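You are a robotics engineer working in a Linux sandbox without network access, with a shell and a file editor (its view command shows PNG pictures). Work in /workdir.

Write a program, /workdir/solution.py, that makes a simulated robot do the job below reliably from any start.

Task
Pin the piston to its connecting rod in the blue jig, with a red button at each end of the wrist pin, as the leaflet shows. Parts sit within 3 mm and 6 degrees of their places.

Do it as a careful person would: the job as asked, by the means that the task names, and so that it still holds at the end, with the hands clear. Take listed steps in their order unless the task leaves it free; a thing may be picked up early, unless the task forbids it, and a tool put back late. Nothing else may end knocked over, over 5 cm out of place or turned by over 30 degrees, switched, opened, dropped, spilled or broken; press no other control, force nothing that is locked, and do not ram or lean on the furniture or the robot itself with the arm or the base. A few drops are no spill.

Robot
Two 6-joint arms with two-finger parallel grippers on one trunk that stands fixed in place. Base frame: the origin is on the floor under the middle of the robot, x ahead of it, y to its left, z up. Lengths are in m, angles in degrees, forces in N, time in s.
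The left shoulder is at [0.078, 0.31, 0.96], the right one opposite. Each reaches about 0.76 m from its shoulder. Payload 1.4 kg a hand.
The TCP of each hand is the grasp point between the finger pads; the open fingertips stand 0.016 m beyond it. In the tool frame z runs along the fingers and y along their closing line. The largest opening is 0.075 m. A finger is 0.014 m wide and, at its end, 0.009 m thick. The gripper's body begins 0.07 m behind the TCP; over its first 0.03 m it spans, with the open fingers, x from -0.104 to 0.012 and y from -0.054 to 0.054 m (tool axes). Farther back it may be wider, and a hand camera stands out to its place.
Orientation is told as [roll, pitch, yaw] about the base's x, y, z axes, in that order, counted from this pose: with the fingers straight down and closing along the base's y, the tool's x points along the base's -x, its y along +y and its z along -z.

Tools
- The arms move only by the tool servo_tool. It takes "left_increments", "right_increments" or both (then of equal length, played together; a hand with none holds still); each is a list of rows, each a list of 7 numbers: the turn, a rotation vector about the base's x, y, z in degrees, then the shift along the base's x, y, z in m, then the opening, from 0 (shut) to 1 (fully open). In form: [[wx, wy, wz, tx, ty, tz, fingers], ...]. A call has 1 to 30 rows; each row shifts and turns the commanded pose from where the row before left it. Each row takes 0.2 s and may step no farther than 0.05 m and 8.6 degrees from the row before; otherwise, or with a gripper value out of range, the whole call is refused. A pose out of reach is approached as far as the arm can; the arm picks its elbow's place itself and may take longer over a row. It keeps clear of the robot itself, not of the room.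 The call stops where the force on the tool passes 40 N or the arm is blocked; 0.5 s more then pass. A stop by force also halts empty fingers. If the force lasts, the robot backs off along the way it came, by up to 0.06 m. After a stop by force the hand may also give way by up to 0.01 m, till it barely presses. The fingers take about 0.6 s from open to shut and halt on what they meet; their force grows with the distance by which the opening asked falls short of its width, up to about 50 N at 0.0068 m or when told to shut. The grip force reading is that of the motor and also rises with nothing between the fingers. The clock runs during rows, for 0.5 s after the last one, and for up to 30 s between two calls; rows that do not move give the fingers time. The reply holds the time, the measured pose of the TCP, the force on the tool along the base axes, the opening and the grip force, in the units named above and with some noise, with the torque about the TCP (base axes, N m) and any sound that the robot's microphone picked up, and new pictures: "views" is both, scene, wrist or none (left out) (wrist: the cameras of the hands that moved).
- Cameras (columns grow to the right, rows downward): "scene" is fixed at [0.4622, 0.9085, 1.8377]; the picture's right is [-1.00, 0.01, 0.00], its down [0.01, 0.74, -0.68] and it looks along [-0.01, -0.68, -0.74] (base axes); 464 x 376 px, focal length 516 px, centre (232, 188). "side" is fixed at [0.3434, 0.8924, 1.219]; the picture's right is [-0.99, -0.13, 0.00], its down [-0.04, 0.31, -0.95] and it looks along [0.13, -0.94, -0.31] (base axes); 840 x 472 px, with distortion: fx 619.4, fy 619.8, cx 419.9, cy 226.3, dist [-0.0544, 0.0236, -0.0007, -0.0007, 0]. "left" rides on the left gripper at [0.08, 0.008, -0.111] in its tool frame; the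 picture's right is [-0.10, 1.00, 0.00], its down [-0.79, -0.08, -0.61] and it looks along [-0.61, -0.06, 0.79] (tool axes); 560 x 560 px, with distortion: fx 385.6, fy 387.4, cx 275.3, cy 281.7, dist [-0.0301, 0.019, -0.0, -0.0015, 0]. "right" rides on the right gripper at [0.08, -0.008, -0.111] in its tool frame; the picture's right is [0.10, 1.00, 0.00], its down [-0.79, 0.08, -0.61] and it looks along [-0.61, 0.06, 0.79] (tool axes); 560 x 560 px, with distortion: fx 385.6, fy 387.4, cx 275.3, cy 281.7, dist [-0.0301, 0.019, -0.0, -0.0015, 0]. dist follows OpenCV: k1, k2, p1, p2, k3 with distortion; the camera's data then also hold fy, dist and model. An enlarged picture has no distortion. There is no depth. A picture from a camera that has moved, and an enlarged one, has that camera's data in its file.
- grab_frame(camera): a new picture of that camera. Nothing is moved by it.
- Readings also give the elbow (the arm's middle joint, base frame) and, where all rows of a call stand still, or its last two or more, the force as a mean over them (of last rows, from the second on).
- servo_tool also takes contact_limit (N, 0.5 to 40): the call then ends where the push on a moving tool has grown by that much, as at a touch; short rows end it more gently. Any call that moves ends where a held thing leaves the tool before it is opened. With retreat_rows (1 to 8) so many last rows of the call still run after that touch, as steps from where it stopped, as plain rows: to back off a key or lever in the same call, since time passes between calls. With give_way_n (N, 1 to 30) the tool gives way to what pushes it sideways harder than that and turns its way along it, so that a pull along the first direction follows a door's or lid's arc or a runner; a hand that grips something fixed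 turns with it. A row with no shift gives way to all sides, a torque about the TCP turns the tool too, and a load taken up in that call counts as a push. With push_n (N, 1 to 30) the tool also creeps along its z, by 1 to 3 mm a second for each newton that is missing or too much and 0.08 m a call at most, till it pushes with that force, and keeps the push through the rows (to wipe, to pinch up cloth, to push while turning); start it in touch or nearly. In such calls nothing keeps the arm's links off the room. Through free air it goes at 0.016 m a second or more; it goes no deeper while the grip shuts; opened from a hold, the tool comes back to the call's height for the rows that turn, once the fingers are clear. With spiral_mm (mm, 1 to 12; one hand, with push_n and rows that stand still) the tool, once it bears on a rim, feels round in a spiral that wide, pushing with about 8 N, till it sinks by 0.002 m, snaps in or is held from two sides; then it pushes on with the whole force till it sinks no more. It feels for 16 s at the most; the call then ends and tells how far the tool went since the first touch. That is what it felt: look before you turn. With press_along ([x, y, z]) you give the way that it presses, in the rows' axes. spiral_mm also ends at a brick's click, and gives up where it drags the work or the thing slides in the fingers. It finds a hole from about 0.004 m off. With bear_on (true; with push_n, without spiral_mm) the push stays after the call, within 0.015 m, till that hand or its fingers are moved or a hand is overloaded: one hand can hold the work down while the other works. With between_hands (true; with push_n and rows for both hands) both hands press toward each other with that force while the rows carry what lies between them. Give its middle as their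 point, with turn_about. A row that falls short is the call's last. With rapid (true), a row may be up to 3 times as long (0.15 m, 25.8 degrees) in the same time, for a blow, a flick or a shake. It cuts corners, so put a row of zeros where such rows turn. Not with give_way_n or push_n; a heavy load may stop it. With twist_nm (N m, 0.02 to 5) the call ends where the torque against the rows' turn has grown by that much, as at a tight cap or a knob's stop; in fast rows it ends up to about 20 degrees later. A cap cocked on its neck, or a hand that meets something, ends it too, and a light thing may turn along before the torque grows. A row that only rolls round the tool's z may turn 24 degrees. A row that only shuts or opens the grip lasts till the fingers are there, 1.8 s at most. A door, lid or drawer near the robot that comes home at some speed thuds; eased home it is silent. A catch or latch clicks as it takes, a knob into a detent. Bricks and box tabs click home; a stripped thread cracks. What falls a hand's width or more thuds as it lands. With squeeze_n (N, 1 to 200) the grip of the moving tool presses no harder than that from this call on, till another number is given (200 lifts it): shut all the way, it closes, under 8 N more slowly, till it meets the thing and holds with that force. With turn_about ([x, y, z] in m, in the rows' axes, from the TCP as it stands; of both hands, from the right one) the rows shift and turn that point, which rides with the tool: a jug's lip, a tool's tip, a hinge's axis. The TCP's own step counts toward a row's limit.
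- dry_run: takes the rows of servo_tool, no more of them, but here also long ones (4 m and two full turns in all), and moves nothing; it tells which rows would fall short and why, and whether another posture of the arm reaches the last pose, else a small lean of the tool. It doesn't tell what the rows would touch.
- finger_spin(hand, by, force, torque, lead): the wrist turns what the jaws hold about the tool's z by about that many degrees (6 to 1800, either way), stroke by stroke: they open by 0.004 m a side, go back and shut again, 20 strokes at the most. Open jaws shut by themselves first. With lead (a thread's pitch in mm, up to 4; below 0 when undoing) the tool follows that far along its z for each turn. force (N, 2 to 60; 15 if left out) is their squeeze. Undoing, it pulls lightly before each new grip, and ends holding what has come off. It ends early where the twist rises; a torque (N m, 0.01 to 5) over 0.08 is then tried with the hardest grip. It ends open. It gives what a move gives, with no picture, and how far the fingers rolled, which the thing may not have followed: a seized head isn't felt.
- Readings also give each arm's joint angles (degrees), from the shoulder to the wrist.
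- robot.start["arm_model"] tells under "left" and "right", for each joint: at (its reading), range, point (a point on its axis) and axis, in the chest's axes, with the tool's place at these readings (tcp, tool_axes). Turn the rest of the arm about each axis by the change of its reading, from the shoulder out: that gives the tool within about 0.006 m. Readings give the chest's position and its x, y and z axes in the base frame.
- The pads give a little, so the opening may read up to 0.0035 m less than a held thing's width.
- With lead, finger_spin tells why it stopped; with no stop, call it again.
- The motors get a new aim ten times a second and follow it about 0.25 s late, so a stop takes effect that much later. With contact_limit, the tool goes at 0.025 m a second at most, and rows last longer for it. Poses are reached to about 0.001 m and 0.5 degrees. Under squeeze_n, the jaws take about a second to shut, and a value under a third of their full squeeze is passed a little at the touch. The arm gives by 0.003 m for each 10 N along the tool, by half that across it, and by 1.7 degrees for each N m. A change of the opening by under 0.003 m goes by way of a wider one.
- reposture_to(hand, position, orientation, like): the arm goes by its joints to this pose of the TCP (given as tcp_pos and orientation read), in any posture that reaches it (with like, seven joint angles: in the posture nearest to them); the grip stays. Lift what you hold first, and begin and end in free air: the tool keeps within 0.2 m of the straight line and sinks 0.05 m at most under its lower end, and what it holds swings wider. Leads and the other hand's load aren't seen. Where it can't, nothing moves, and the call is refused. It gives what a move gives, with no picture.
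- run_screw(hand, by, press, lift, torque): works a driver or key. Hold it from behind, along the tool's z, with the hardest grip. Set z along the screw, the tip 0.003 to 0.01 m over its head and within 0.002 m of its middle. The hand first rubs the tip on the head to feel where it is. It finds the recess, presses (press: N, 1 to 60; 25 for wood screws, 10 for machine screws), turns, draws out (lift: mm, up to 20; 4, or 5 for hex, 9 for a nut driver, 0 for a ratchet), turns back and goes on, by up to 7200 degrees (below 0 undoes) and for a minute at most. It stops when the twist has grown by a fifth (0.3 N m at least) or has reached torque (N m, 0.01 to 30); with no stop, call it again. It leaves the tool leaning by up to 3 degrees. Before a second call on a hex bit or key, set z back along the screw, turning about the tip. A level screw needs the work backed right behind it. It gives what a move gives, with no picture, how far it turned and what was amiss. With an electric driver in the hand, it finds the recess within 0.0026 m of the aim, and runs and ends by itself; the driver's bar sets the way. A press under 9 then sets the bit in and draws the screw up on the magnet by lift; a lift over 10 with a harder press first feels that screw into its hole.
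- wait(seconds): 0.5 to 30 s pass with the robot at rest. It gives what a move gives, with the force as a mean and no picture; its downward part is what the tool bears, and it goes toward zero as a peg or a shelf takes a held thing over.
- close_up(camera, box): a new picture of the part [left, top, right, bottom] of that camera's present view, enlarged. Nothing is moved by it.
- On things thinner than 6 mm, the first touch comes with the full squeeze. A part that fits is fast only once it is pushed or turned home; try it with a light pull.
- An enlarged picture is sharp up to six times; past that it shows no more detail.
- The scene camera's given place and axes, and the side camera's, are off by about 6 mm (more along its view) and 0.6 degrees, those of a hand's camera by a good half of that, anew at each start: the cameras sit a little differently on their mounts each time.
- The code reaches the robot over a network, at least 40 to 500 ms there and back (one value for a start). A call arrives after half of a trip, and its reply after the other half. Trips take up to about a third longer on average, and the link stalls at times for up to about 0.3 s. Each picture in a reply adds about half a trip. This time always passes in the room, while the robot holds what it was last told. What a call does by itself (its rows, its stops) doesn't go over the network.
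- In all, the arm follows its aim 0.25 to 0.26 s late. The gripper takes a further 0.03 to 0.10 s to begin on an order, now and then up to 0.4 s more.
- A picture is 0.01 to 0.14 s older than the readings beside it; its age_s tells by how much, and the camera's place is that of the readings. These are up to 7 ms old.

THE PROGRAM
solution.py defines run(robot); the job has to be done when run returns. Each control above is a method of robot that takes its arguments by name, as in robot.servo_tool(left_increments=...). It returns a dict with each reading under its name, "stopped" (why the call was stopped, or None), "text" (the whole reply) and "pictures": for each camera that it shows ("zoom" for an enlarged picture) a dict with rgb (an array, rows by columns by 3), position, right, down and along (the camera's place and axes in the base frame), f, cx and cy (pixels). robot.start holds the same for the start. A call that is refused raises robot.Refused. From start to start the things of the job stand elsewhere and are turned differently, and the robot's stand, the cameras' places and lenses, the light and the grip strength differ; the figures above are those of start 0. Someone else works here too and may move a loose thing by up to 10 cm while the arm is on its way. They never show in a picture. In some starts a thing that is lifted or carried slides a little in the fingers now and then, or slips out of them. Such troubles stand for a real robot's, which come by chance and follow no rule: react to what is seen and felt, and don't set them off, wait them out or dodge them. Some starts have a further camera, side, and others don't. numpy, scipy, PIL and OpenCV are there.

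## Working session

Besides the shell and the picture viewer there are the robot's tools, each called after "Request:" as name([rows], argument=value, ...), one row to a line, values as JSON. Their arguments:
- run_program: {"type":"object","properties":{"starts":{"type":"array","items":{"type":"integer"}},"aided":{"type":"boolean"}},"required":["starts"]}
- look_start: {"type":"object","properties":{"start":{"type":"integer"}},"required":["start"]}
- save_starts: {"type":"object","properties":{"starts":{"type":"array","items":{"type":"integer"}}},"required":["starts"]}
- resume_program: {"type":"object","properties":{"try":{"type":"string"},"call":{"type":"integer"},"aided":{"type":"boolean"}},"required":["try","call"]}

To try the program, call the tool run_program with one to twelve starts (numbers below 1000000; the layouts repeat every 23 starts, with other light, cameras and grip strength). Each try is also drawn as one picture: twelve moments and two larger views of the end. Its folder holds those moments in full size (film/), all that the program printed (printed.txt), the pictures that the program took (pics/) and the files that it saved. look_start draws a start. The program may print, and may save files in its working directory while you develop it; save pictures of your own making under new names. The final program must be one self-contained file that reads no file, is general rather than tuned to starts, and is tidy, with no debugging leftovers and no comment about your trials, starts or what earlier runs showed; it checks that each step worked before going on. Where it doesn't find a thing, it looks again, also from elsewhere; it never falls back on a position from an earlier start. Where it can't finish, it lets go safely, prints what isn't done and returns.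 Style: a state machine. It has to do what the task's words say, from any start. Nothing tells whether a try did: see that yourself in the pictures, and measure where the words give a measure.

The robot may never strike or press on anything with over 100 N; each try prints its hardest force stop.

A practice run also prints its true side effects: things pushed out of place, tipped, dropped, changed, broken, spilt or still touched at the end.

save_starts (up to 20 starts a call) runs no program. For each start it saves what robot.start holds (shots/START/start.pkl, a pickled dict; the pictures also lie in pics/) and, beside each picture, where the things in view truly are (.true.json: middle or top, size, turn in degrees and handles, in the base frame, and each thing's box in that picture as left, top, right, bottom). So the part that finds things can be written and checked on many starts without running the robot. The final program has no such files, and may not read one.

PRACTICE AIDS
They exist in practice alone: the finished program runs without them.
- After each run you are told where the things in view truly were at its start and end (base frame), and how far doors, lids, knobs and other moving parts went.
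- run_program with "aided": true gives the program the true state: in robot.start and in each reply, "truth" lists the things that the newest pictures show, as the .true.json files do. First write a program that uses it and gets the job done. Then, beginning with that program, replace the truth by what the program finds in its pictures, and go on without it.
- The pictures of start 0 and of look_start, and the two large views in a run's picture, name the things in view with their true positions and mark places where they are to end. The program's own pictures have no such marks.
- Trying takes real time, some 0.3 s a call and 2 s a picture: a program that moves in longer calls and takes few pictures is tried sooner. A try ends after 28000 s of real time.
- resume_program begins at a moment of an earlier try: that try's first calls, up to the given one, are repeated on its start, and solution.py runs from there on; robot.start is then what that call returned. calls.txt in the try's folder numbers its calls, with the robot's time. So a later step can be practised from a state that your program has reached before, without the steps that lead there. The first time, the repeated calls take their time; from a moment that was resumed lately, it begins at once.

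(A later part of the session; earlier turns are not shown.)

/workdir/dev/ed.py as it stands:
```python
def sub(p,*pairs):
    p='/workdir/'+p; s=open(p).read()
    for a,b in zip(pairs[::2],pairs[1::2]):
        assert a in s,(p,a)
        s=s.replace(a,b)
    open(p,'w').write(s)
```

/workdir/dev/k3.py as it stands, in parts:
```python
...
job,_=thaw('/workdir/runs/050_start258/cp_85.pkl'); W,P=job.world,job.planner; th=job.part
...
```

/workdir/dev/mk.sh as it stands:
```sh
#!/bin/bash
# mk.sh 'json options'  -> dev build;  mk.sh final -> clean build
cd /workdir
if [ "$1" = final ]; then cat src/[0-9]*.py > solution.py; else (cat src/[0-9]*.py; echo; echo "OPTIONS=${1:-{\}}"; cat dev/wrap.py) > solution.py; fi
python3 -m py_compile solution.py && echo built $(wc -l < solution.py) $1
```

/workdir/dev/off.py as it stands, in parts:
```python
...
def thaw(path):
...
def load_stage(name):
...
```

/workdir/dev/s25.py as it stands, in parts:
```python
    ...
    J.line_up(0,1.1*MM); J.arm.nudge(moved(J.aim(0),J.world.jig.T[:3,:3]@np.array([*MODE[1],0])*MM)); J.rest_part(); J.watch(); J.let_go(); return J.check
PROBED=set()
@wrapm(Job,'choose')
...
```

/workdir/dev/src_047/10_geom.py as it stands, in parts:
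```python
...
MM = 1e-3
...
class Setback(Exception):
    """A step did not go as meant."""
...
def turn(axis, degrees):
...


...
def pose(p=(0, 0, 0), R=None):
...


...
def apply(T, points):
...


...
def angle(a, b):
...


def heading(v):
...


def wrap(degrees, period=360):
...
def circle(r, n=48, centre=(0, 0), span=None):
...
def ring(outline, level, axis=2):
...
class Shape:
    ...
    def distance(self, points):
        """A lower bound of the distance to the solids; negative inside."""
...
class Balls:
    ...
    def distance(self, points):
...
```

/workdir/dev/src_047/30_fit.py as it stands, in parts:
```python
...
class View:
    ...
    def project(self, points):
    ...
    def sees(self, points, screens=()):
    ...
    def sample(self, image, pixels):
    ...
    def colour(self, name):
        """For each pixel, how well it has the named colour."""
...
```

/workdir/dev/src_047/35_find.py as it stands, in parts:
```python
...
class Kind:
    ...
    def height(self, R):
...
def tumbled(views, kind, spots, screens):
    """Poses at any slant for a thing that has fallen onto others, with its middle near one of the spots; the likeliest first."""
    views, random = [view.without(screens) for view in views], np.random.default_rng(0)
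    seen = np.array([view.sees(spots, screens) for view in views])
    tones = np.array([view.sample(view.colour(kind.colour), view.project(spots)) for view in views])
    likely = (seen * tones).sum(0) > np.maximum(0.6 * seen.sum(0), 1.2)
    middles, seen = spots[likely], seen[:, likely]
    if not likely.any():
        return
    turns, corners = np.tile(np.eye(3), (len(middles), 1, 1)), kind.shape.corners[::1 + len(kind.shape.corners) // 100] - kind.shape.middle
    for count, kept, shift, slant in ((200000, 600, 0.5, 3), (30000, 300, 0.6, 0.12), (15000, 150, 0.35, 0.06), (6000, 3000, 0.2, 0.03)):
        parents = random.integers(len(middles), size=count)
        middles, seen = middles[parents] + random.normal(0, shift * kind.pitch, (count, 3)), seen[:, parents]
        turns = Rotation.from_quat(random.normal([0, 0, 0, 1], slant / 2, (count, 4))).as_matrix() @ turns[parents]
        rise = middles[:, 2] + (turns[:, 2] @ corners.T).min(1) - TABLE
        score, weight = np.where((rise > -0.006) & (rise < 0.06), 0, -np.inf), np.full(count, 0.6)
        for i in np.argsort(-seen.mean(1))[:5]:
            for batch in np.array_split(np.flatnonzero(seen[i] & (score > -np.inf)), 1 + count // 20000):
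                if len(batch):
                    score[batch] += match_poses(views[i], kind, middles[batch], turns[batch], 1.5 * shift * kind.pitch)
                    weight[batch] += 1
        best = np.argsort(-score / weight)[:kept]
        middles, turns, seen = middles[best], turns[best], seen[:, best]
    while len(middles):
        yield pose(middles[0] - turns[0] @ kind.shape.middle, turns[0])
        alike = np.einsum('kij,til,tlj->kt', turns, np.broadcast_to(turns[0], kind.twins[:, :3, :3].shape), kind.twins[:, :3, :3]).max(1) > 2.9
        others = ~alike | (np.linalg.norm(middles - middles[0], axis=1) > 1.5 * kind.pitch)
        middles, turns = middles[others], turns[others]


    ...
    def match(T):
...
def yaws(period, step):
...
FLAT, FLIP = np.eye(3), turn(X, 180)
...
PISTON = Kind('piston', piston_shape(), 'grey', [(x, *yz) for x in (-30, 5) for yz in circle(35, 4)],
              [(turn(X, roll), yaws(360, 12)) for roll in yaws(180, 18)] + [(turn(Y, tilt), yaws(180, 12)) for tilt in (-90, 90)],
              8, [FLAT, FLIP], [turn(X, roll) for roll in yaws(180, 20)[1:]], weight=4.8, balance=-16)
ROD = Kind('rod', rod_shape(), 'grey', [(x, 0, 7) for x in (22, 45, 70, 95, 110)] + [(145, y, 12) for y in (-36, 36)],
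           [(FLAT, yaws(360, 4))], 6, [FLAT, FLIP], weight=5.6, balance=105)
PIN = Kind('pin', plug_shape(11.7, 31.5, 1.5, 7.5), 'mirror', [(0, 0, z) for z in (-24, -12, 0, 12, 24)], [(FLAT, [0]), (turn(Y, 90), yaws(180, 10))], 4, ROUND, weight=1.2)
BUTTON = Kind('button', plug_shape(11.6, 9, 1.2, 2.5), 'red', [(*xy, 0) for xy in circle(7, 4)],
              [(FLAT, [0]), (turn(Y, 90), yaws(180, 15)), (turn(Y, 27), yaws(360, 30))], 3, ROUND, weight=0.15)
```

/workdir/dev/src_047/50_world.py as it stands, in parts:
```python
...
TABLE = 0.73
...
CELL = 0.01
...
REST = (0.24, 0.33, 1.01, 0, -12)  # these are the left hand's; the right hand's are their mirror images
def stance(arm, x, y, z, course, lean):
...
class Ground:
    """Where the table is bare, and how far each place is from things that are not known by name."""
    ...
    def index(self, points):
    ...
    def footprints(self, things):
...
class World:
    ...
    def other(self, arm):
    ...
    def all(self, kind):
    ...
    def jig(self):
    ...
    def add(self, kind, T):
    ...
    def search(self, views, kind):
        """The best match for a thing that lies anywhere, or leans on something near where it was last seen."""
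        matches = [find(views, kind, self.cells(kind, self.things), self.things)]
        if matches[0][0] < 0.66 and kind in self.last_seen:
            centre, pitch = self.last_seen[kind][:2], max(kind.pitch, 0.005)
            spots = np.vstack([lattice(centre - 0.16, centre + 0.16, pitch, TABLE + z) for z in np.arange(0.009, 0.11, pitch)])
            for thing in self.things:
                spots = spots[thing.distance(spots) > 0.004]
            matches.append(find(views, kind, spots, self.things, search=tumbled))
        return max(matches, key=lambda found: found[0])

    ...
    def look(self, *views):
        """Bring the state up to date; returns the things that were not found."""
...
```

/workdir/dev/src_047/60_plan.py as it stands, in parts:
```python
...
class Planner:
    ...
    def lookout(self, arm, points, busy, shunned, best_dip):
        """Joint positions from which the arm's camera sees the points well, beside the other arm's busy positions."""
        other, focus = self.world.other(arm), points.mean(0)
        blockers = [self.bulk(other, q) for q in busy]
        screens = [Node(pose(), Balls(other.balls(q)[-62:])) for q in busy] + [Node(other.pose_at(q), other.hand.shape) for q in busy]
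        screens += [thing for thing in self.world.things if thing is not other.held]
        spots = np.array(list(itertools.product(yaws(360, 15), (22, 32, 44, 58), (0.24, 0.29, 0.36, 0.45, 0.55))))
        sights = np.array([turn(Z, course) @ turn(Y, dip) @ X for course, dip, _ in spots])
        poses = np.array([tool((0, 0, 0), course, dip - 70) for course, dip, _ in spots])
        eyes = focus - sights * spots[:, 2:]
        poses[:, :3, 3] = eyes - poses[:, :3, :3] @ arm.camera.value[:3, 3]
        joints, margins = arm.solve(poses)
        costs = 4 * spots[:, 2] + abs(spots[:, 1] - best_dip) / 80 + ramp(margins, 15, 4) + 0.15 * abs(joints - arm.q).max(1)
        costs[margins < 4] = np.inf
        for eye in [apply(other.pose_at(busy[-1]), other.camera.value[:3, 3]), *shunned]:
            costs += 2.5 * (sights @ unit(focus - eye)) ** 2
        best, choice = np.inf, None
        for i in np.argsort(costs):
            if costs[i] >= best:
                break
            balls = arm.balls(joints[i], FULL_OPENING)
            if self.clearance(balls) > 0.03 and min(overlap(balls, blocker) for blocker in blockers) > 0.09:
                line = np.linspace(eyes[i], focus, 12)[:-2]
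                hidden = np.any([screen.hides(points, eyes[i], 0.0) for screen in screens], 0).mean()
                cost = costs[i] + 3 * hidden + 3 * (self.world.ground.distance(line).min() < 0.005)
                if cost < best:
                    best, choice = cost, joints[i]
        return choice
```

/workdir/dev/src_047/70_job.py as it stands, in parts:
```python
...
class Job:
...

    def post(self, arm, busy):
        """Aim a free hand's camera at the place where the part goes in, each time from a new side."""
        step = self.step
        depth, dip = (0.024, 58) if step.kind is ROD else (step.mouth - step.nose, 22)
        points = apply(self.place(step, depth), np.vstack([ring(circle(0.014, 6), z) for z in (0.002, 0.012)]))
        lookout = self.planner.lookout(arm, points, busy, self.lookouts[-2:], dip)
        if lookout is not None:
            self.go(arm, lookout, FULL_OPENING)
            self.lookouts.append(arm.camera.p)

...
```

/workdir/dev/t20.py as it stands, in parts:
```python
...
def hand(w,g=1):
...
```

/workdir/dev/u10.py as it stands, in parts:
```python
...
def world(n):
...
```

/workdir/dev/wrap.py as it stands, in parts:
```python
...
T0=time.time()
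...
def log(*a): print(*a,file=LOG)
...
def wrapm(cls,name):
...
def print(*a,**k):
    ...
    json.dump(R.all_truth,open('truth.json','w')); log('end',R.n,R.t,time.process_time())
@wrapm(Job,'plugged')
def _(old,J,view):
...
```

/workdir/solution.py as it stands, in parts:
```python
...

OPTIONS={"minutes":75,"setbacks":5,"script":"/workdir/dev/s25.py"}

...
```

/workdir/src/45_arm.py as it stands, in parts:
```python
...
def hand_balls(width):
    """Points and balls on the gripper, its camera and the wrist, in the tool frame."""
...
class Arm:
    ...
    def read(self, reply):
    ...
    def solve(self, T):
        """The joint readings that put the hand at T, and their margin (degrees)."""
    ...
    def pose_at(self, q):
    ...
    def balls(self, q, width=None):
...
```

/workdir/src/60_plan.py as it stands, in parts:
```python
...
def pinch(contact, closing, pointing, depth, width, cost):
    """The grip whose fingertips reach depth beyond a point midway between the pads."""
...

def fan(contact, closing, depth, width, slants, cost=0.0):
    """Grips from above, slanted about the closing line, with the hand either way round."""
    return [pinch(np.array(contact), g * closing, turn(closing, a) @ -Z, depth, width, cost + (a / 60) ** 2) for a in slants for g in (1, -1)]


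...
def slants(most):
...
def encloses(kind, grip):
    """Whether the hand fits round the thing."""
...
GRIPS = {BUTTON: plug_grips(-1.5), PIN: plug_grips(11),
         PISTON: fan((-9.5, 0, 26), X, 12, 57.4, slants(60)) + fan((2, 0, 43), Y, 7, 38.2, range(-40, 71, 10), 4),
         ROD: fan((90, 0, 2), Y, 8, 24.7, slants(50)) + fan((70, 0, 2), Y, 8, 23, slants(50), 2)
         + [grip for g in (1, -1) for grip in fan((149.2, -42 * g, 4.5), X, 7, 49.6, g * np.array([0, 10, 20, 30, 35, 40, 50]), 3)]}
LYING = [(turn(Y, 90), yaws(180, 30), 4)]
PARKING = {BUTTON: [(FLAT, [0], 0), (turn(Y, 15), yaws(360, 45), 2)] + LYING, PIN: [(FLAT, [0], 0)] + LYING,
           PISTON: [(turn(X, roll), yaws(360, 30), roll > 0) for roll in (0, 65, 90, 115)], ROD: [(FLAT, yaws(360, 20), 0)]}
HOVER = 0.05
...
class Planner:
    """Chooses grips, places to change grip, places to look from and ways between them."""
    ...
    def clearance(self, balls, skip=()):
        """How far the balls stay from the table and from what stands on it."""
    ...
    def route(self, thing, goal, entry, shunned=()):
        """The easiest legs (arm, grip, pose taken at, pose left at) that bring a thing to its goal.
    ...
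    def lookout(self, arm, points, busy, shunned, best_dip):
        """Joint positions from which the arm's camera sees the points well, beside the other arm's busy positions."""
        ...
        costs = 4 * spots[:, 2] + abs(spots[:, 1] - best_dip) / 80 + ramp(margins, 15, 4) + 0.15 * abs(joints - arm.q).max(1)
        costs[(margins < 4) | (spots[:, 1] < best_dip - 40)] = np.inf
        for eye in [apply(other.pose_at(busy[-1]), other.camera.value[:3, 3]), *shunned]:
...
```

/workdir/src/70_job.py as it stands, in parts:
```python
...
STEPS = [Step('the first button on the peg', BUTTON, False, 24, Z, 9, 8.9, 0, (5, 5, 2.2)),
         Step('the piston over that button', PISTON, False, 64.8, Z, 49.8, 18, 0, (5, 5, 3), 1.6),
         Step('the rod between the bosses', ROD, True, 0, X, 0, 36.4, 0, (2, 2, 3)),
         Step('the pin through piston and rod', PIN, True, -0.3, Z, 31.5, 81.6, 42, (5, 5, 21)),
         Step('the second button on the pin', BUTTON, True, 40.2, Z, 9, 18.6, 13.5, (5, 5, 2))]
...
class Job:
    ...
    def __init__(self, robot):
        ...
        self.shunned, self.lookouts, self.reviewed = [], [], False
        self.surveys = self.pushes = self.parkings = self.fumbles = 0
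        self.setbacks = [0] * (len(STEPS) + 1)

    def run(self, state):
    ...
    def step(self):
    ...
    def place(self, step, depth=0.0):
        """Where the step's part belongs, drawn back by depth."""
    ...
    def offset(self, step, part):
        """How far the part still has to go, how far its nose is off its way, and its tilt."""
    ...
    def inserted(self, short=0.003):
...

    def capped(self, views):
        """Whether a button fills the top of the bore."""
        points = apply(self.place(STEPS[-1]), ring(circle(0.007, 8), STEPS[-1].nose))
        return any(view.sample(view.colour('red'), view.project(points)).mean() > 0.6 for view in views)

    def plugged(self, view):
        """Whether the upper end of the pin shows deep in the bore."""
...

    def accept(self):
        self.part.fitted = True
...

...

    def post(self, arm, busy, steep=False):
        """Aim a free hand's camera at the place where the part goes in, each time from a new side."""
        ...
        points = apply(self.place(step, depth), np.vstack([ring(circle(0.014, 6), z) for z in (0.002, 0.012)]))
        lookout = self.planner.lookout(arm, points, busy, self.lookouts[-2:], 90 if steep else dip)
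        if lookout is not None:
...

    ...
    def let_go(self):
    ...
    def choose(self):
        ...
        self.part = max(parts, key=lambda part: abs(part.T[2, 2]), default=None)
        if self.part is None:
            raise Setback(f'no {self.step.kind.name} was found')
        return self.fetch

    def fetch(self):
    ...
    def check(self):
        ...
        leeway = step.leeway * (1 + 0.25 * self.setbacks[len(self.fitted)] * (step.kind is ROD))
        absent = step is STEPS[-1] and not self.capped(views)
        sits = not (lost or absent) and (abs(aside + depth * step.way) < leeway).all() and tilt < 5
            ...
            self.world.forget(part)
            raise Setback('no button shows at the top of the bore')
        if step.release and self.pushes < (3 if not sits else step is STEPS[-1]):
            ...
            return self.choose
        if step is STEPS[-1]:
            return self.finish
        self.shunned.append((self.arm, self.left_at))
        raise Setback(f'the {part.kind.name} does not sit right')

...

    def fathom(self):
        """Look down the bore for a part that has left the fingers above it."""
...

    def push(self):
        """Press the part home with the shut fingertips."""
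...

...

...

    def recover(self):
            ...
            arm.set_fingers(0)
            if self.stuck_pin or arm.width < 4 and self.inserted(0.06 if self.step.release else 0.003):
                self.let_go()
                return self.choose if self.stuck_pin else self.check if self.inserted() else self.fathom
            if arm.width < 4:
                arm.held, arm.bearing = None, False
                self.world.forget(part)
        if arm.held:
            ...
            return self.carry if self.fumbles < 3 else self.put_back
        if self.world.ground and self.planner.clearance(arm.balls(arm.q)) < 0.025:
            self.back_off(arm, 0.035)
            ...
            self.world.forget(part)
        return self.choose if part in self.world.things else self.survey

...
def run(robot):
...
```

```bash
cd /workdir; cat > dev/k4.py <<'E'
exec(open('/workdir/dev/off.py').read())
def tell(T):
    z=T[:3,2]; return '%.0f%s'%(angle(z,-Z),'' if T[2,0]<0 else 'h')
only=os.environ.get('KINDS','button piston rod pin').split(); redo=os.environ.get('REDO')
redo=redo and {tuple(l.split()[:3]) for l in open(redo) if 'FAIL' in l}
for a in sys.argv[1:]:
    if redo and not any(r[0]==a for r in redo): continue
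    W,views,_=load_stage(a); W.ground=G=Ground(views,W.things); P=Planner(W); J=W.jig.T; B=sorted(W.all(BUTTON),key=lambda b:-abs(b.T[2,2]))
    for s,(things,z,entry,dz) in enumerate(((B[:1],24,21*Z,0),(W.all(PISTON),64.8,30*Z,0),(W.all(ROD),64.8,48*X,0),(W.all(PIN),64.5,52*Z,42),(B[1:],105,17*Z,13.5))):
        if not things: continue
        th=things[0]; e=J[:3,:3]@entry*MM; T0=th.T; rnd=np.random.default_rng(int(a)*10+s); n=0
        N={PISTON:16 if abs(T0[2,0])>0.9 else 5,ROD:5}.get(th.kind,2)*(th.kind.name in only)
        free=G.bare&G.open&~G.footprints([t for t in W.things if t is not th]); room=ndimage.distance_transform_edt(np.pad(free,1))[1:-1,1:-1]*CELL
        for _ in range(400):
            if n>=N: break
            d,h,y=rnd.uniform(0.04,0.1),rnd.uniform(0,360),rnd.uniform(-30,30); c=apply(T0,th.shape.middle)
            T=pose(c+turn(Z,h)@X*d,turn(Z,y))@pose(-c)@T0; T[2,3]=TABLE+th.kind.height(T[:3,:3])
            if G.read(room,apply(T,th.shape.corners)).min()<0.008: continue
            th.value=T; n+=1; t=time.time()
            if redo and (a,str(s),str(n)) not in redo: continue
            try:
                legs=P.route(th,J@pose((z+dz)*MM*Z),e); out='|'.join(f'{a.side[0]}{g.width:.0f} {tell(A@g.T)}>{tell(Bp@g.T)}' for a,g,A,Bp in legs)
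            except Setback as x: out='FAIL '+str(x)[:12]
            print(a,s,n,'L%d'%(int(a)%23),th.kind.name,(T[:2,3]*1e3).round(),'x%.0f z%.0f'%(angle(T[:3,0],Z),angle(T[:3,2],Z)),out,'%.1fs'%(time.time()-t),flush=True)
        th.value=J@pose(z*MM*Z)
E
export OMP_NUM_THREADS=1; (timeout 570 python3 dev/k4.py $(seq 92 2 114) > /tmp/m1.txt 2>&1 &) ; timeout 570 python3 dev/k4.py $(seq 93 2 114) > /tmp/m2.txt 2>&1; sleep 5; cat /tmp/m1.txt /tmp/m2.txt > /tmp/m.txt; awk '{n[$5]++; if ($0~/FAIL/) f[$5]++} END{for(k in n) print k,n[k],f[k]+0}' /tmp/m.txt; grep FAIL /tmp/m.txt; tail -n1 /tmp/m1.txt /tmp/m2.txt
```

```text
rod 115 0
piston 147 5
pin 46 0
button 92 0
94 1 2 L2 piston [538. 292.] x89 z90 FAIL no grip that 1.2s
100 1 4 L8 piston [453. 346.] x89 z90 FAIL no grip that 1.5s
100 1 5 L8 piston [454. 322.] x89 z90 FAIL no grip that 1.7s
97 1 6 L5 piston [459. 346.] x1 z90 FAIL no grip that 1.4s
97 1 11 L5 piston [460. 333.] x1 z90 FAIL no grip that 1.3s
==> /tmp/m1.txt <==
114 4 2 L22 button [274.  51.] x93 z4 l23 19>15 3.5s

==> /tmp/m2.txt <==
113 4 2 L21 button [493. -49.] x85 z5 l23 44>45 2.3s
```

```bash
cd /workdir; python3 - <<'E'
import sys; sys.path.insert(0,'dev')
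from ed import sub
sub('src/60_plan.py',
'''def fan(contact, closing, depth, width, slants, cost=0.0):
    """Grips from above, slanted about the closing line, with the hand either way round."""
    return [pinch(np.array(contact), g * closing, turn(closing, a) @ -Z, depth, width, cost + (a / 60) ** 2) for a in slants for g in (1, -1)]
''','''def fan(contact, closing, depth, width, slants, cost=0.0, up=Z):
    """Grips from above, slanted about the closing line, with the hand either way round."""
    return [pinch(np.array(contact), g * closing, turn(closing, a) @ -up, depth, width, cost + (a / 60) ** 2) for a in slants for g in (1, -1)]
''',
"""         PISTON: fan((-9.5, 0, 26), X, 12, 57.4, slants(60)) + fan((2, 0, 43), Y, 7, 38.2, range(-40, 71, 10), 4),
""","""         PISTON: fan((-9.5, 0, 26), X, 12, 57.4, slants(60)) + fan((2, 0, 43), Y, 7, 38.2, range(-40, 71, 10), 4)
         + fan((-8.6, 47, 0), X, 8, 59.1, (-20, 0, 20), 12, Y) + fan((10, 0, 31.5), Z, 7, 36.7, (-20, 0, 20), 12, X)
         + fan((6, 0, 16), Y, 7, 38.2, (-20, 0, 20), 12, X),
""",
"""           PISTON: [(turn(X, roll), yaws(360, 30), roll > 0) for roll in (0, 65, 90, 115)], ROD: [(FLAT, yaws(360, 20), 0)]}""",
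"""           PISTON: [(turn(X, roll), yaws(360, 30), roll > 0) for roll in (0, 65, 90, 115)] + [(turn(Y, -90), yaws(180, 30), 1)],
           ROD: [(FLAT, yaws(360, 20), 0)]}""")
E
cat > dev/k5.py <<'E'
exec(open('/workdir/dev/off.py').read())
for g in GRIPS[PISTON][-18:]:
    b=hand_balls(round(g.width+5)); b2=hand_balls(g.opening)
    print(g.width,(g.T[:3,3]*1e3).round(),g.T[:3,2].round(2),g.T[:3,0].round(2),encloses(PISTON,g),'open clearance %.1f'%((PISTON.shape.distance(apply(g.T,b2[:,:3]))-b2[:,3]).min()*1e3))
E
export OMP_NUM_THREADS=1; python3 dev/k5.py; cp /tmp/m.txt dev/moved.txt; REDO=dev/moved.txt timeout 500 python3 dev/k4.py 94 97 100; cat >> dev/k3.py <<'E'
print([(a.side,g.width,g.cost) for a,g,A,B in job.route(th)])
E
timeout 200 python3 dev/k3.py | tail -1
```

```text
59.1 [-9. 55. -3.] [ 0.   -0.94  0.34] [ 0.   -0.34 -0.94] True open clearance 7.9
59.1 [-9. 55. -3.] [ 0.   -0.94  0.34] [-0.    0.34  0.94] True open clearance 7.9
59.1 [-9. 55.  0.] [ 0. -1.  0.] [ 0.  0. -1.] True open clearance 7.9
59.1 [-9. 55.  0.] [ 0. -1.  0.] [-0.  0.  1.] True open clearance 7.9
59.1 [-9. 55.  3.] [ 0.   -0.94 -0.34] [ 0.    0.34 -0.94] True open clearance 7.9
59.1 [-9. 55.  3.] [ 0.   -0.94 -0.34] [ 0.   -0.34  0.94] True open clearance 7.9
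36.7 [18. -3. 32.] [-0.94  0.34  0.  ] [-0.34 -0.94  0.  ] True open clearance 5.5
36.7 [18. -3. 32.] [-0.94  0.34  0.  ] [ 0.34  0.94 -0.  ] True open clearance 2.2
36.7 [19.  0. 32.] [-1.  0.  0.] [ 0. -1.  0.] True open clearance 4.5
36.7 [19.  0. 32.] [-1.  0.  0.] [ 0.  1. -0.] True open clearance 4.5
36.7 [18.  3. 32.] [-0.94 -0.34  0.  ] [ 0.34 -0.94  0.  ] True open clearance 2.2
36.7 [18.  3. 32.] [-0.94 -0.34  0.  ] [-0.34  0.94  0.  ] True open clearance 5.5
38.2 [14.  0. 19.] [-0.94  0.   -0.34] [-0.34  0.    0.94] True open clearance -0.2
38.2 [14.  0. 19.] [-0.94  0.   -0.34] [ 0.34  0.   -0.94] False open clearance -1.3
38.2 [15.  0. 16.] [-1.  0.  0.] [ 0. -0.  1.] True open clearance 0.3
38.2 [15.  0. 16.] [-1.  0.  0.] [ 0.  0. -1.] False open clearance -1.7
38.2 [14.  0. 13.] [-0.94  0.    0.34] [ 0.34 -0.    0.94] True open clearance -2.0
38.2 [14.  0. 13.] [-0.94  0.    0.34] [-0.34  0.   -0.94] False open clearance -1.2
94 1 2 L2 piston [538. 292.] x89 z90 l59 1h>25h|l57 15h>50 2.1s
97 1 6 L5 piston [459. 346.] x1 z90 l37 20h>72|l57 55>10h|l57 30>30 4.6s
97 1 11 L5 piston [460. 333.] x1 z90 l37 20h>72|l57 55>10h|l57 30>30 4.3s
100 1 4 L8 piston [453. 346.] x89 z90 l59 1>25h|l57 35h>30 1.7s
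100 1 5 L8 piston [454. 322.] x89 z90 l59 20h>70 1.8s
[('left', 36.7, 12.11111111111111), ('left', 57.4, np.float64(0.027777777777777776)), ('left', 57.4, np.float64(0.25))]
```

```bash
cd /workdir; python3 - <<'E'
import sys; sys.path.insert(0,'dev')
from ed import sub
sub('src/60_plan.py',"""12, Y) + fan((10, 0, 31.5), Z, 7, 36.7, (-20, 0, 20), 12, X)
         + fan((6, 0, 16), Y, 7, 38.2, (-20, 0, 20), 12, X),
""","""12, Y) + fan((12, 0, 31.5), Z, 7, 36.7, (-20, 0, 20), 12, X),
""")
E
grep -H "^== fathom" runs/050*/log.txt; cat > dev/k6.py <<'E'
exec(open('/workdir/dev/off.py').read())
import re
for f in sorted(glob.glob('/workdir/runs/050*')):
  for l in open(f+'/log.txt'):
    m=re.match(r'== (fathom) #(\d+).*step (\d)',l)
    if not m: continue
    job,_=thaw(f'{f}/cp_{m[2]}.pkl'); W,P=job.world,job.planner; st=STEPS[3]
    pts=apply(job.place(st,st.mouth-st.nose),np.vstack([ring(circle(0.014,6),z) for z in (0.002,0.012)]))
    for rest in (0,1):
      for a in W.arms:
        o=W.other(a); oq=o.solve(stance(o,*REST))[0] if rest else o.q
        for best in (90,80):
            q=P.lookout(a,pts,[oq],[],best)
            e=None if q is None else apply(a.pose_at(q),a.camera.value[:3,3])-pts.mean(0)
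            print(f[-3:],a.side[0],'rest' if rest else 'as is',best,'None' if q is None else 'dip %.0f d %.2f'%(90-angle(e,Z),np.linalg.norm(e)),end=' | ')
      print()
E
export OMP_NUM_THREADS=1; timeout 300 python3 dev/k6.py; ls runs/050*/p[0-9]*.png; grep -c PLUG runs/050*/log.txt
```

```text
runs/050_start254/log.txt:== fathom #304 t=941 cpu=239 step 4
runs/050_start255/log.txt:== fathom #327 t=1239 cpu=304 step 3
runs/050_start256/log.txt:== fathom #292 t=943 cpu=236 step 4
runs/050_start257/log.txt:== fathom #226 t=774 cpu=200 step 3
runs/050_start259/log.txt:== fathom #257 t=849 cpu=205 step 3
runs/050_start260/log.txt:== fathom #205 t=696 cpu=181 step 3
254 l as is 90 None | 254 l as is 80 dip 44 d 0.45 | 254 r as is 90 None | 254 r as is 80 None | 
254 l rest 90 None | 254 l rest 80 dip 44 d 0.36 | 254 r rest 90 None | 254 r rest 80 None | 
255 l as is 90 None | 255 l as is 80 None | 255 r as is 90 None | 255 r as is 80 None | 
255 l rest 90 None | 255 l rest 80 None | 255 r rest 90 None | 255 r rest 80 None | 
256 l as is 90 None | 256 l as is 80 dip 44 d 0.29 | 256 r as is 90 None | 256 r as is 80 None | 
256 l rest 90 None | 256 l rest 80 dip 44 d 0.29 | 256 r rest 90 None | 256 r rest 80 None | 
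257 l as is 90 None | 257 l as is 80 dip 44 d 0.36 | 257 r as is 90 None | 257 r as is 80 None | 
257 l rest 90 None | 257 l rest 80 dip 44 d 0.36 | 257 r rest 90 None | 257 r rest 80 None | 
259 l as is 90 None | 259 l as is 80 dip 44 d 0.29 | 259 r as is 90 None | 259 r as is 80 None | 
259 l rest 90 None | 259 l rest 80 dip 44 d 0.29 | 259 r rest 90 None | 259 r rest 80 dip 44 d 0.36 | 
260 l as is 90 None | 260 l as is 80 dip 44 d 0.24 | 260 r as is 90 None | 260 r as is 80 None | 
260 l rest 90 None | 260 l rest 80 dip 44 d 0.24 | 260 r rest 90 None | 260 r rest 80 None | 
runs/050_start254/p232.png
runs/050_start254/p232_raw.png
runs/050_start254/p285.png
runs/050_start254/p285_raw.png
runs/050_start255/p307.png
runs/050_start255/p307_raw.png
runs/050_start255/p350.png
runs/050_start255/p350_raw.png
runs/050_start256/p219.png
runs/050_start256/p219_raw.png
runs/050_start256/p267.png
runs/050_start256/p267_raw.png
runs/050_start257/p203.png
runs/050_start257/p203_raw.png
runs/050_start259/p232.png
runs/050_start259/p232_raw.png
runs/050_start260/p181.png
runs/050_start260/p181_raw.png
runs/050_start260/p208.png
runs/050_start260/p208_raw.png
runs/050_start260/p213.png
runs/050_start260/p213_raw.png
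runs/050_start253/log.txt:0
runs/050_start254/log.txt:2
runs/050_start255/log.txt:2
runs/050_start256/log.txt:2
runs/050_start257/log.txt:1
runs/050_start258/log.txt:0
runs/050_start259/log.txt:1
runs/050_start260/log.txt:3
```

```bash
cd /workdir; python3 - <<'E'
import sys,re; sys.path.insert(0,'dev')
from ed import sub
s=open('src/70_job.py').read()
s=s[:s.index('    def plugged(self, view):')]+s[s.index('    def accept(self):'):]
s=s[:s.index('    def fathom(self):')]+s[s.index('    def push(self):'):]
open('src/70_job.py','w').write(s)
w=open('dev/wrap.py').read(); open('dev/wrap.py','w').write(w[:w.index("@wrapm(Job,'plugged')")])
h=open('dev/s25.py').read(); open('dev/s25.py','w').write(h[:h.index("PROBED=set()")]+'''@wrapm(Planner,'cramp')
def _(old,P,arm,thing,T,width,shifts):
    if MODE[-1]=='grip' and thing.kind is PISTON and thing.parent is None and JOB.parkings==0 and len(shifts)==1 and np.linalg.norm(T[:3,3]-thing.p)<0.1:
        if width!=(53 if thing.T[2,0]>0.9 else 75) and abs(thing.T[2,2])<0.6: return np.inf
    return old(P,arm,thing,T,width,shifts)
JOB.run(JOB.survey)
''')
sub('src/60_plan.py',"costs[(margins < 4) | (spots[:, 1] < best_dip - 40)] = np.inf","costs[margins < 4] = np.inf")
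sub('src/35_find.py',"(rise > -0.006) & (rise < 0.06)","(rise > -0.006) & (rise < (0.06 if kind.weight > 2 else 0.12))")
sub('src/50_world.py',"for z in np.arange(0.009, 0.11, pitch)])","for z in np.arange(0.009, top, pitch)])",
"            centre, pitch = self.last_seen[kind][:2], max(kind.pitch, 0.005)","            centre, pitch, top = self.last_seen[kind][:2], max(kind.pitch, 0.005), 0.13 if kind is BUTTON else 0.11")
sub('src/70_job.py',
"def post(self, arm, busy, steep=False):","def post(self, arm, busy):",
"self.lookouts[-2:], 90 if steep else dip)","self.lookouts[-2:], dip)",
'''    def capped(self, views):
        """Whether a button fills the top of the bore."""
        points = apply(self.place(STEPS[-1]), ring(circle(0.007, 8), STEPS[-1].nose))
        return any(view.sample(view.colour('red'), view.project(points)).mean() > 0.6 for view in views)
''','''    def capped(self, views, depth):
        """Whether a button fills the top of the bore, and does not stand out of it where it is thought to be flush."""
        top, fills, stands_out = self.place(STEPS[-1], STEPS[-1].nose)[:3, 3], [], []
        for view in views:
            away = heading(top - view.camera.p)
            face, beyond = top + ring(circle(0.007, 8), 0), top + ring(circle(0.014, 5, span=(away - 25, away + 25)), 0.003)
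            fills.append(view.sample(view.colour('red'), view.project(face)).mean() > 0.6)
            if fills[-1]:
                stands_out.append(view.sample(view.colour('red'), view.project(beyond[view.sees(beyond)])).sum() > 1.5)
        return any(fills) and (depth > 0.003 or not all(stands_out))
''',
"not self.capped(views)","not self.capped(views, depth)",
"'no button shows at the top of the bore'","'no button sits in the top of the bore'",
"""        if step is STEPS[-1]:
            return self.finish
""","""        if step is STEPS[-1] and depth < 0.011:  # too little of it is left to take hold of
            return self.finish
""",
"""            if self.stuck_pin or arm.width < 4 and self.inserted(0.06 if self.step.release else 0.003):
                self.let_go()
                return self.choose if self.stuck_pin else self.check if self.inserted() else self.fathom
            if arm.width < 4:
                arm.held, arm.bearing = None, False
""","""            if self.stuck_pin or arm.width < 4 and self.inserted(0.06 if self.step is STEPS[-1] else 0.003):
                self.let_go()
                return self.choose if self.stuck_pin else self.check
            if arm.width < 4:
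                arm.held, arm.bearing, self.left_at = None, False, arm.hand.T
""",
"self.planner.clearance(arm.balls(arm.q)) < 0.025","self.planner.clearance(arm.balls(arm.q)[:-4]) < 0.025",
"        return self.choose if part in self.world.things else self.survey","        return self.choose if part in self.world.things and self.setbacks[len(self.fitted)] % 3 else self.survey",
"""        if self.part is None:
            raise Setback(f'no {self.step.kind.name} was found')
        return self.fetch
""",'''        self.searches = 0 if self.part else self.searches + 1
        if self.part:
            return self.fetch
        if self.step.kind is PIN and self.searches > 1 and PIN in self.world.last_seen:
            return self.presume
        raise Setback(f'no {self.step.kind.name} was found')

    def presume(self):
        """Take a pin that was lost over the bore to lie in it. No camera sees that deep, but the last button only stays up on a pin."""
        place = self.place(self.step)
        if np.linalg.norm((self.world.last_seen[PIN] - place[:3, 3])[:2]) > 0.03:
            raise Setback('no pin was found')
        print('The pin was lost over the bore and lies nowhere else: it is taken to have fallen in.')
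        self.part = self.world.add(PIN, place)
        return self.review
''',
"self.surveys = self.pushes = self.parkings = self.fumbles = 0","self.surveys = self.searches = self.pushes = self.parkings = self.fumbles = 0")
E
cat > dev/k7.py <<'E'
exec(open('/workdir/dev/off.py').read())
import re
for f in sorted(glob.glob('/workdir/runs/050*')):
  st=None
  for l in open(f+'/log.txt'):
    m=re.match(r'== (\w+) #(\d+).*step (\d)',l)
    if m: st=m[1]+m[3]
    m=re.match(r'  look #(\d+)',l)
    if m and st=='check4':
        job,views=thaw(f'{f}/lk_{m[1]}.pkl'); job.world.look(*views); d=job.offset(job.step,job.part)[0]; out=[]
        top=job.place(STEPS[-1],STEPS[-1].nose)[:3,3]
        for view in views:
            away=heading(top-view.camera.p); b=top+ring(circle(0.014,5,span=(away-25,away+25)),0.003); face=top+ring(circle(0.007,8),0)
            out.append(('dip %.0f'%(90-angle(view.camera.p-top,Z)),view.sample(view.colour('red'),view.project(face)).mean().round(2),view.sample(view.colour('red'),view.project(b)).round(1),view.sees(b).sum()))
        print(f[-3:],m[1],'depth %.1f'%(d*1e3),job.capped(views,d),*[' '.join(map(str,o)) for o in out],sep=' | ')
E
export OMP_NUM_THREADS=1; timeout 300 python3 dev/k7.py; (timeout 280 python3 dev/g9.py $(seq 92 103) > /tmp/g1.txt &); timeout 280 python3 dev/g9.py $(seq 104 114) > /tmp/g2.txt; sleep 20; cat /tmp/g1.txt /tmp/g2.txt
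```

```text
253 | 337 | depth 0.0 | True | dip 28 1.0 [0. 0. 0. 0. 0.] 5 | dip 23 1.0 [0. 0. 0. 0. 0.] 5
253 | 351 | depth 1.1 | True | dip 27 1.0 [0. 0. 0. 0. 0.] 5 | dip 23 1.0 [0. 0. 0. 0. 0.] 5
254 | 309 | depth -0.0 | False | dip 45 1.0 [1. 1. 1. 1. 1.] 5 | dip 23 1.0 [1. 1. 1. 1. 1.] 5
254 | 325 | depth 0.0 | False | dip 35 0.78 [1. 1. 1. 1. 1.] 5 | dip 23 1.0 [1. 1. 1. 1. 1.] 5
255 | 394 | depth 0.0 | True | dip 27 1.0 [0. 0. 0. 0. 0.] 5 | dip 23 1.0 [0. 0. 0. 0. 0.] 5
255 | 408 | depth 0.0 | True | dip 26 1.0 [0. 0. 0. 0. 0.] 5 | dip 23 1.0 [0. 0. 0. 0. 0.] 5
256 | 297 | depth -0.1 | True | dip 46 0.88 [1. 1. 1. 1. 1.] 5 | dip 23 1.0 [1. 1. 1. 1. 1.] 1
256 | 312 | depth -0.1 | True | dip 35 1.0 [1. 1. 1. 1. 1.] 5 | dip 23 1.0 [1. 1. 1. 1. 1.] 1
260 | 259 | depth 5.8 | True | dip 83 1.0 [0. 0. 0. 0. 0.] 5 | dip 23 0.0 [0. 0. 0. 0. 0.] 0
260 | 273 | depth 5.8 | True | dip 83 1.0 [0. 0. 0. 0. 0.] 5 | dip 23 0.3 [0. 0. 0. 0. 0.] 0
260 | 278 | depth 0.7 | True | dip 45 1.0 [0. 0. 0. 0. 0.] 5 | dip 23 1.0 [0. 0. 0. 0. 0.] 5
L 0 but r23 47>45 m16; pis r57 54>30|l57 50>50 m27; rod r25 0h>0h|r50 30>30 m37; pin l23 45>45 m17; but l23 48>45 m22; 
L 1 but l23 38>35 m24; pis l57 10h>10h|l57 40>40 m27; rod r25 10>10|r50 35>35 m30; pin l23 45>45 m29; but l23 41>35 m14; 
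L 2 but l23 49>45 m21; pis l57 30h>60|r57 60>60 m18; rod r50 30>30 m35; pin l23 45>45 m16; but l23 20>45 m21; 
L 3 but l23 24>25 m19; pis l57 45>30h|l57 30>30 m22; rod r25 0>0h|r50 35>35 m60; pin l23 35>35 m24; but l23 34>35 m30; 
L 4 but l23 39>35 m22; pis l57 29>30 m5; rod r50 30>30 m37; pin l23 45>45 m28; but l23 41>35 m13; 
L 5 but l23 26>25 m21; pis l38 20h>70|l57 30>30 m23; rod r50 35>35 m59; pin l23 1>0h|l23 25h>65 m61; but l23 39>35 m31; 
L 6 but r23 52>55 m49; pis l57 14>20|r57 50>50 m23; rod r50 36>35 m66; pin l23 35>35 m12; but l23 3>0h|l23 25h>65 m61; 
L12 but l23 26>25 m25; pis l57 40>20h|l57 30>30 m28; rod r50 30>30 m35; pin l23 35>35 m29; but l23 29>25 m15; 
L13 but r23 48>45 m54; pis l38 50>40h|l57 30>30 m27; rod r25 20>20 m23; pin l23 35>35 m31; but l23 30>25 m17; 
L14 but l23 35>35 m22; pis l57 41>40 m25; rod r50 36>35 m27; pin l23 45>45 m27; but l23 46>45 m32; 
L15 but l23 39>35 m29; pis l57 20>20|r57 50>50 m22; rod r50 30>30 m58; pin l23 35>35 m15; but l23 40>35 m20; 
L16 but l23 38>35 m21; pis l57 30>40 m23; rod r50 31>30 m39; pin l23 46>45 m27; but l23 24h>65 m63; 
L17 but l23 27>25 m29; pis l57 21>20 m13; rod r50 31>30 m40; pin l23 25>25 m12; but l23 30>25 m18; 
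L18 but l23 27>25 m25; pis l57 20>30 m30; rod r25 0>0h|r50 35>35 m50; pin l23 34>35 m30; but l23 23>25 m16; 
L19 but r23 26>25 m24; pis r38 50>40h m8; rod r23 0>0h m14; pin l23 35>35 m22; but r23 27>25 m22; 
L20 but l23 27>25 m17; pis l57 3h>0h|l57 30>30 m21; rod r25 1h>0h|r50 35>35 m25; pin l23 35>35 m20; but l23 6>35 m26; 
L21 but l23 40>35 m20; pis l57 10h>0h|l57 40>40 m23; rod r25 30>30|r50 35>35 m29; pin l23 46>45 m25; but l23 50>45 m30; 
L22 but l23 18>15 m32; pis l57 10>0h|l57 10>10 m17; rod r50 35>35 m54; pin l23 15>15 m14; but l23 11>15 m20; 
```

```bash
cd /workdir; python3 - <<'E'
import sys,re; sys.path.insert(0,'dev')
from ed import sub
s=open('src/70_job.py').read()
a,b=s.index('    def capped(self, views, depth):'),s.index('    def accept(self):')
s=s[:a]+'''    def capped(self, view, depth):
        """Whether a button fills the top of the bore, and does not stand out of it if it is thought to be flush."""
        top = self.place(STEPS[-1], STEPS[-1].nose)[:3, 3]
        away = heading(top - view.camera.p)
        face, beyond = top + ring(circle(0.007, 8), 0), top + ring(circle(0.014, 5, span=(away - 25, away + 25)), 0.003)
        fills, stands_out = (view.sample(view.colour('red'), view.project(points)) for points in (face, beyond))
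        return fills.mean() > 0.6 and (depth > 0.003 or (view.sees(beyond) & (stands_out < 0.5)).sum() > 3)

'''+s[b:]
open('src/70_job.py','w').write(s)
sub('src/70_job.py',"not self.capped(views, depth)","not any(self.capped(view, depth) for view in views)")
sub('dev/k7.py',"job.capped(views,d)","[job.capped(v,d) for v in views]")
E
export OMP_NUM_THREADS=1; timeout 300 python3 dev/k7.py | cut -c1-70; cat /tmp/g1.txt | tail -5
echo '[["drop",4,0,"grip"],["drop",3,0,"grip"],["drop",4,0,"grip"],["off",[0,4.5],"grip"],["drop",3,0,"grip"],["drop",4,0,"grip"],["drop",3,0,"grip"],["drop",4,0,"grip"]]' > dev/ticket.txt; dev/mk.sh '{"minutes":80,"setbacks":7,"script":"/workdir/dev/s25.py"}'
```

```text
253 | 337 | depth 0.0 | [np.True_, np.True_] | dip 28 1.0 [0. 0. 0. 0.
253 | 351 | depth 1.1 | [np.True_, np.True_] | dip 27 1.0 [0. 0. 0. 0.
254 | 309 | depth -0.0 | [np.False_, np.False_] | dip 45 1.0 [1. 1. 1.
254 | 325 | depth 0.0 | [np.False_, np.False_] | dip 35 0.78 [1. 1. 1.
255 | 394 | depth 0.0 | [np.True_, np.True_] | dip 27 1.0 [0. 0. 0. 0.
255 | 408 | depth 0.0 | [np.True_, np.True_] | dip 26 1.0 [0. 0. 0. 0.
256 | 297 | depth -0.1 | [np.False_, np.False_] | dip 46 0.88 [1. 1. 1
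256 | 312 | depth -0.1 | [np.False_, np.False_] | dip 35 1.0 [1. 1. 1.
260 | 259 | depth 5.8 | [np.True_, np.False_] | dip 83 1.0 [0. 0. 0. 0
260 | 273 | depth 5.8 | [np.True_, np.False_] | dip 83 1.0 [0. 0. 0. 0
260 | 278 | depth 0.7 | [np.True_, np.True_] | dip 45 1.0 [0. 0. 0. 0.
L 5 but l23 26>25 m21; pis l38 20h>70|l57 30>30 m23; rod r50 35>35 m59; pin l23 1>0h|l23 25h>65 m61; but l23 39>35 m31; 
L 6 but r23 52>55 m49; pis l57 14>20|r57 50>50 m23; rod r50 36>35 m66; pin l23 35>35 m12; but l23 3>0h|l23 25h>65 m61; 
L 7 but l23 13>15 m16; pis l57 20>20 m20; rod r50 35>35 m37; pin l23 25>25 m18; but l23 47>45h m14; 
L 8 but l23 18>15 m16; pis l57 40h>50|l57 20>20 m19; rod r25 30>30 m22; pin l23 25>25 m19; but l23 17>35 m45; 
L 9 but l23 48>45 m20; pis l57 50>50 m22; rod r50 30>30 m34; pin l23 45>45 m12; but l23 49>45 m17; 
built 2311 {"minutes":80,"setbacks":7,"script":"/workdir/dev/s25.py"}
```

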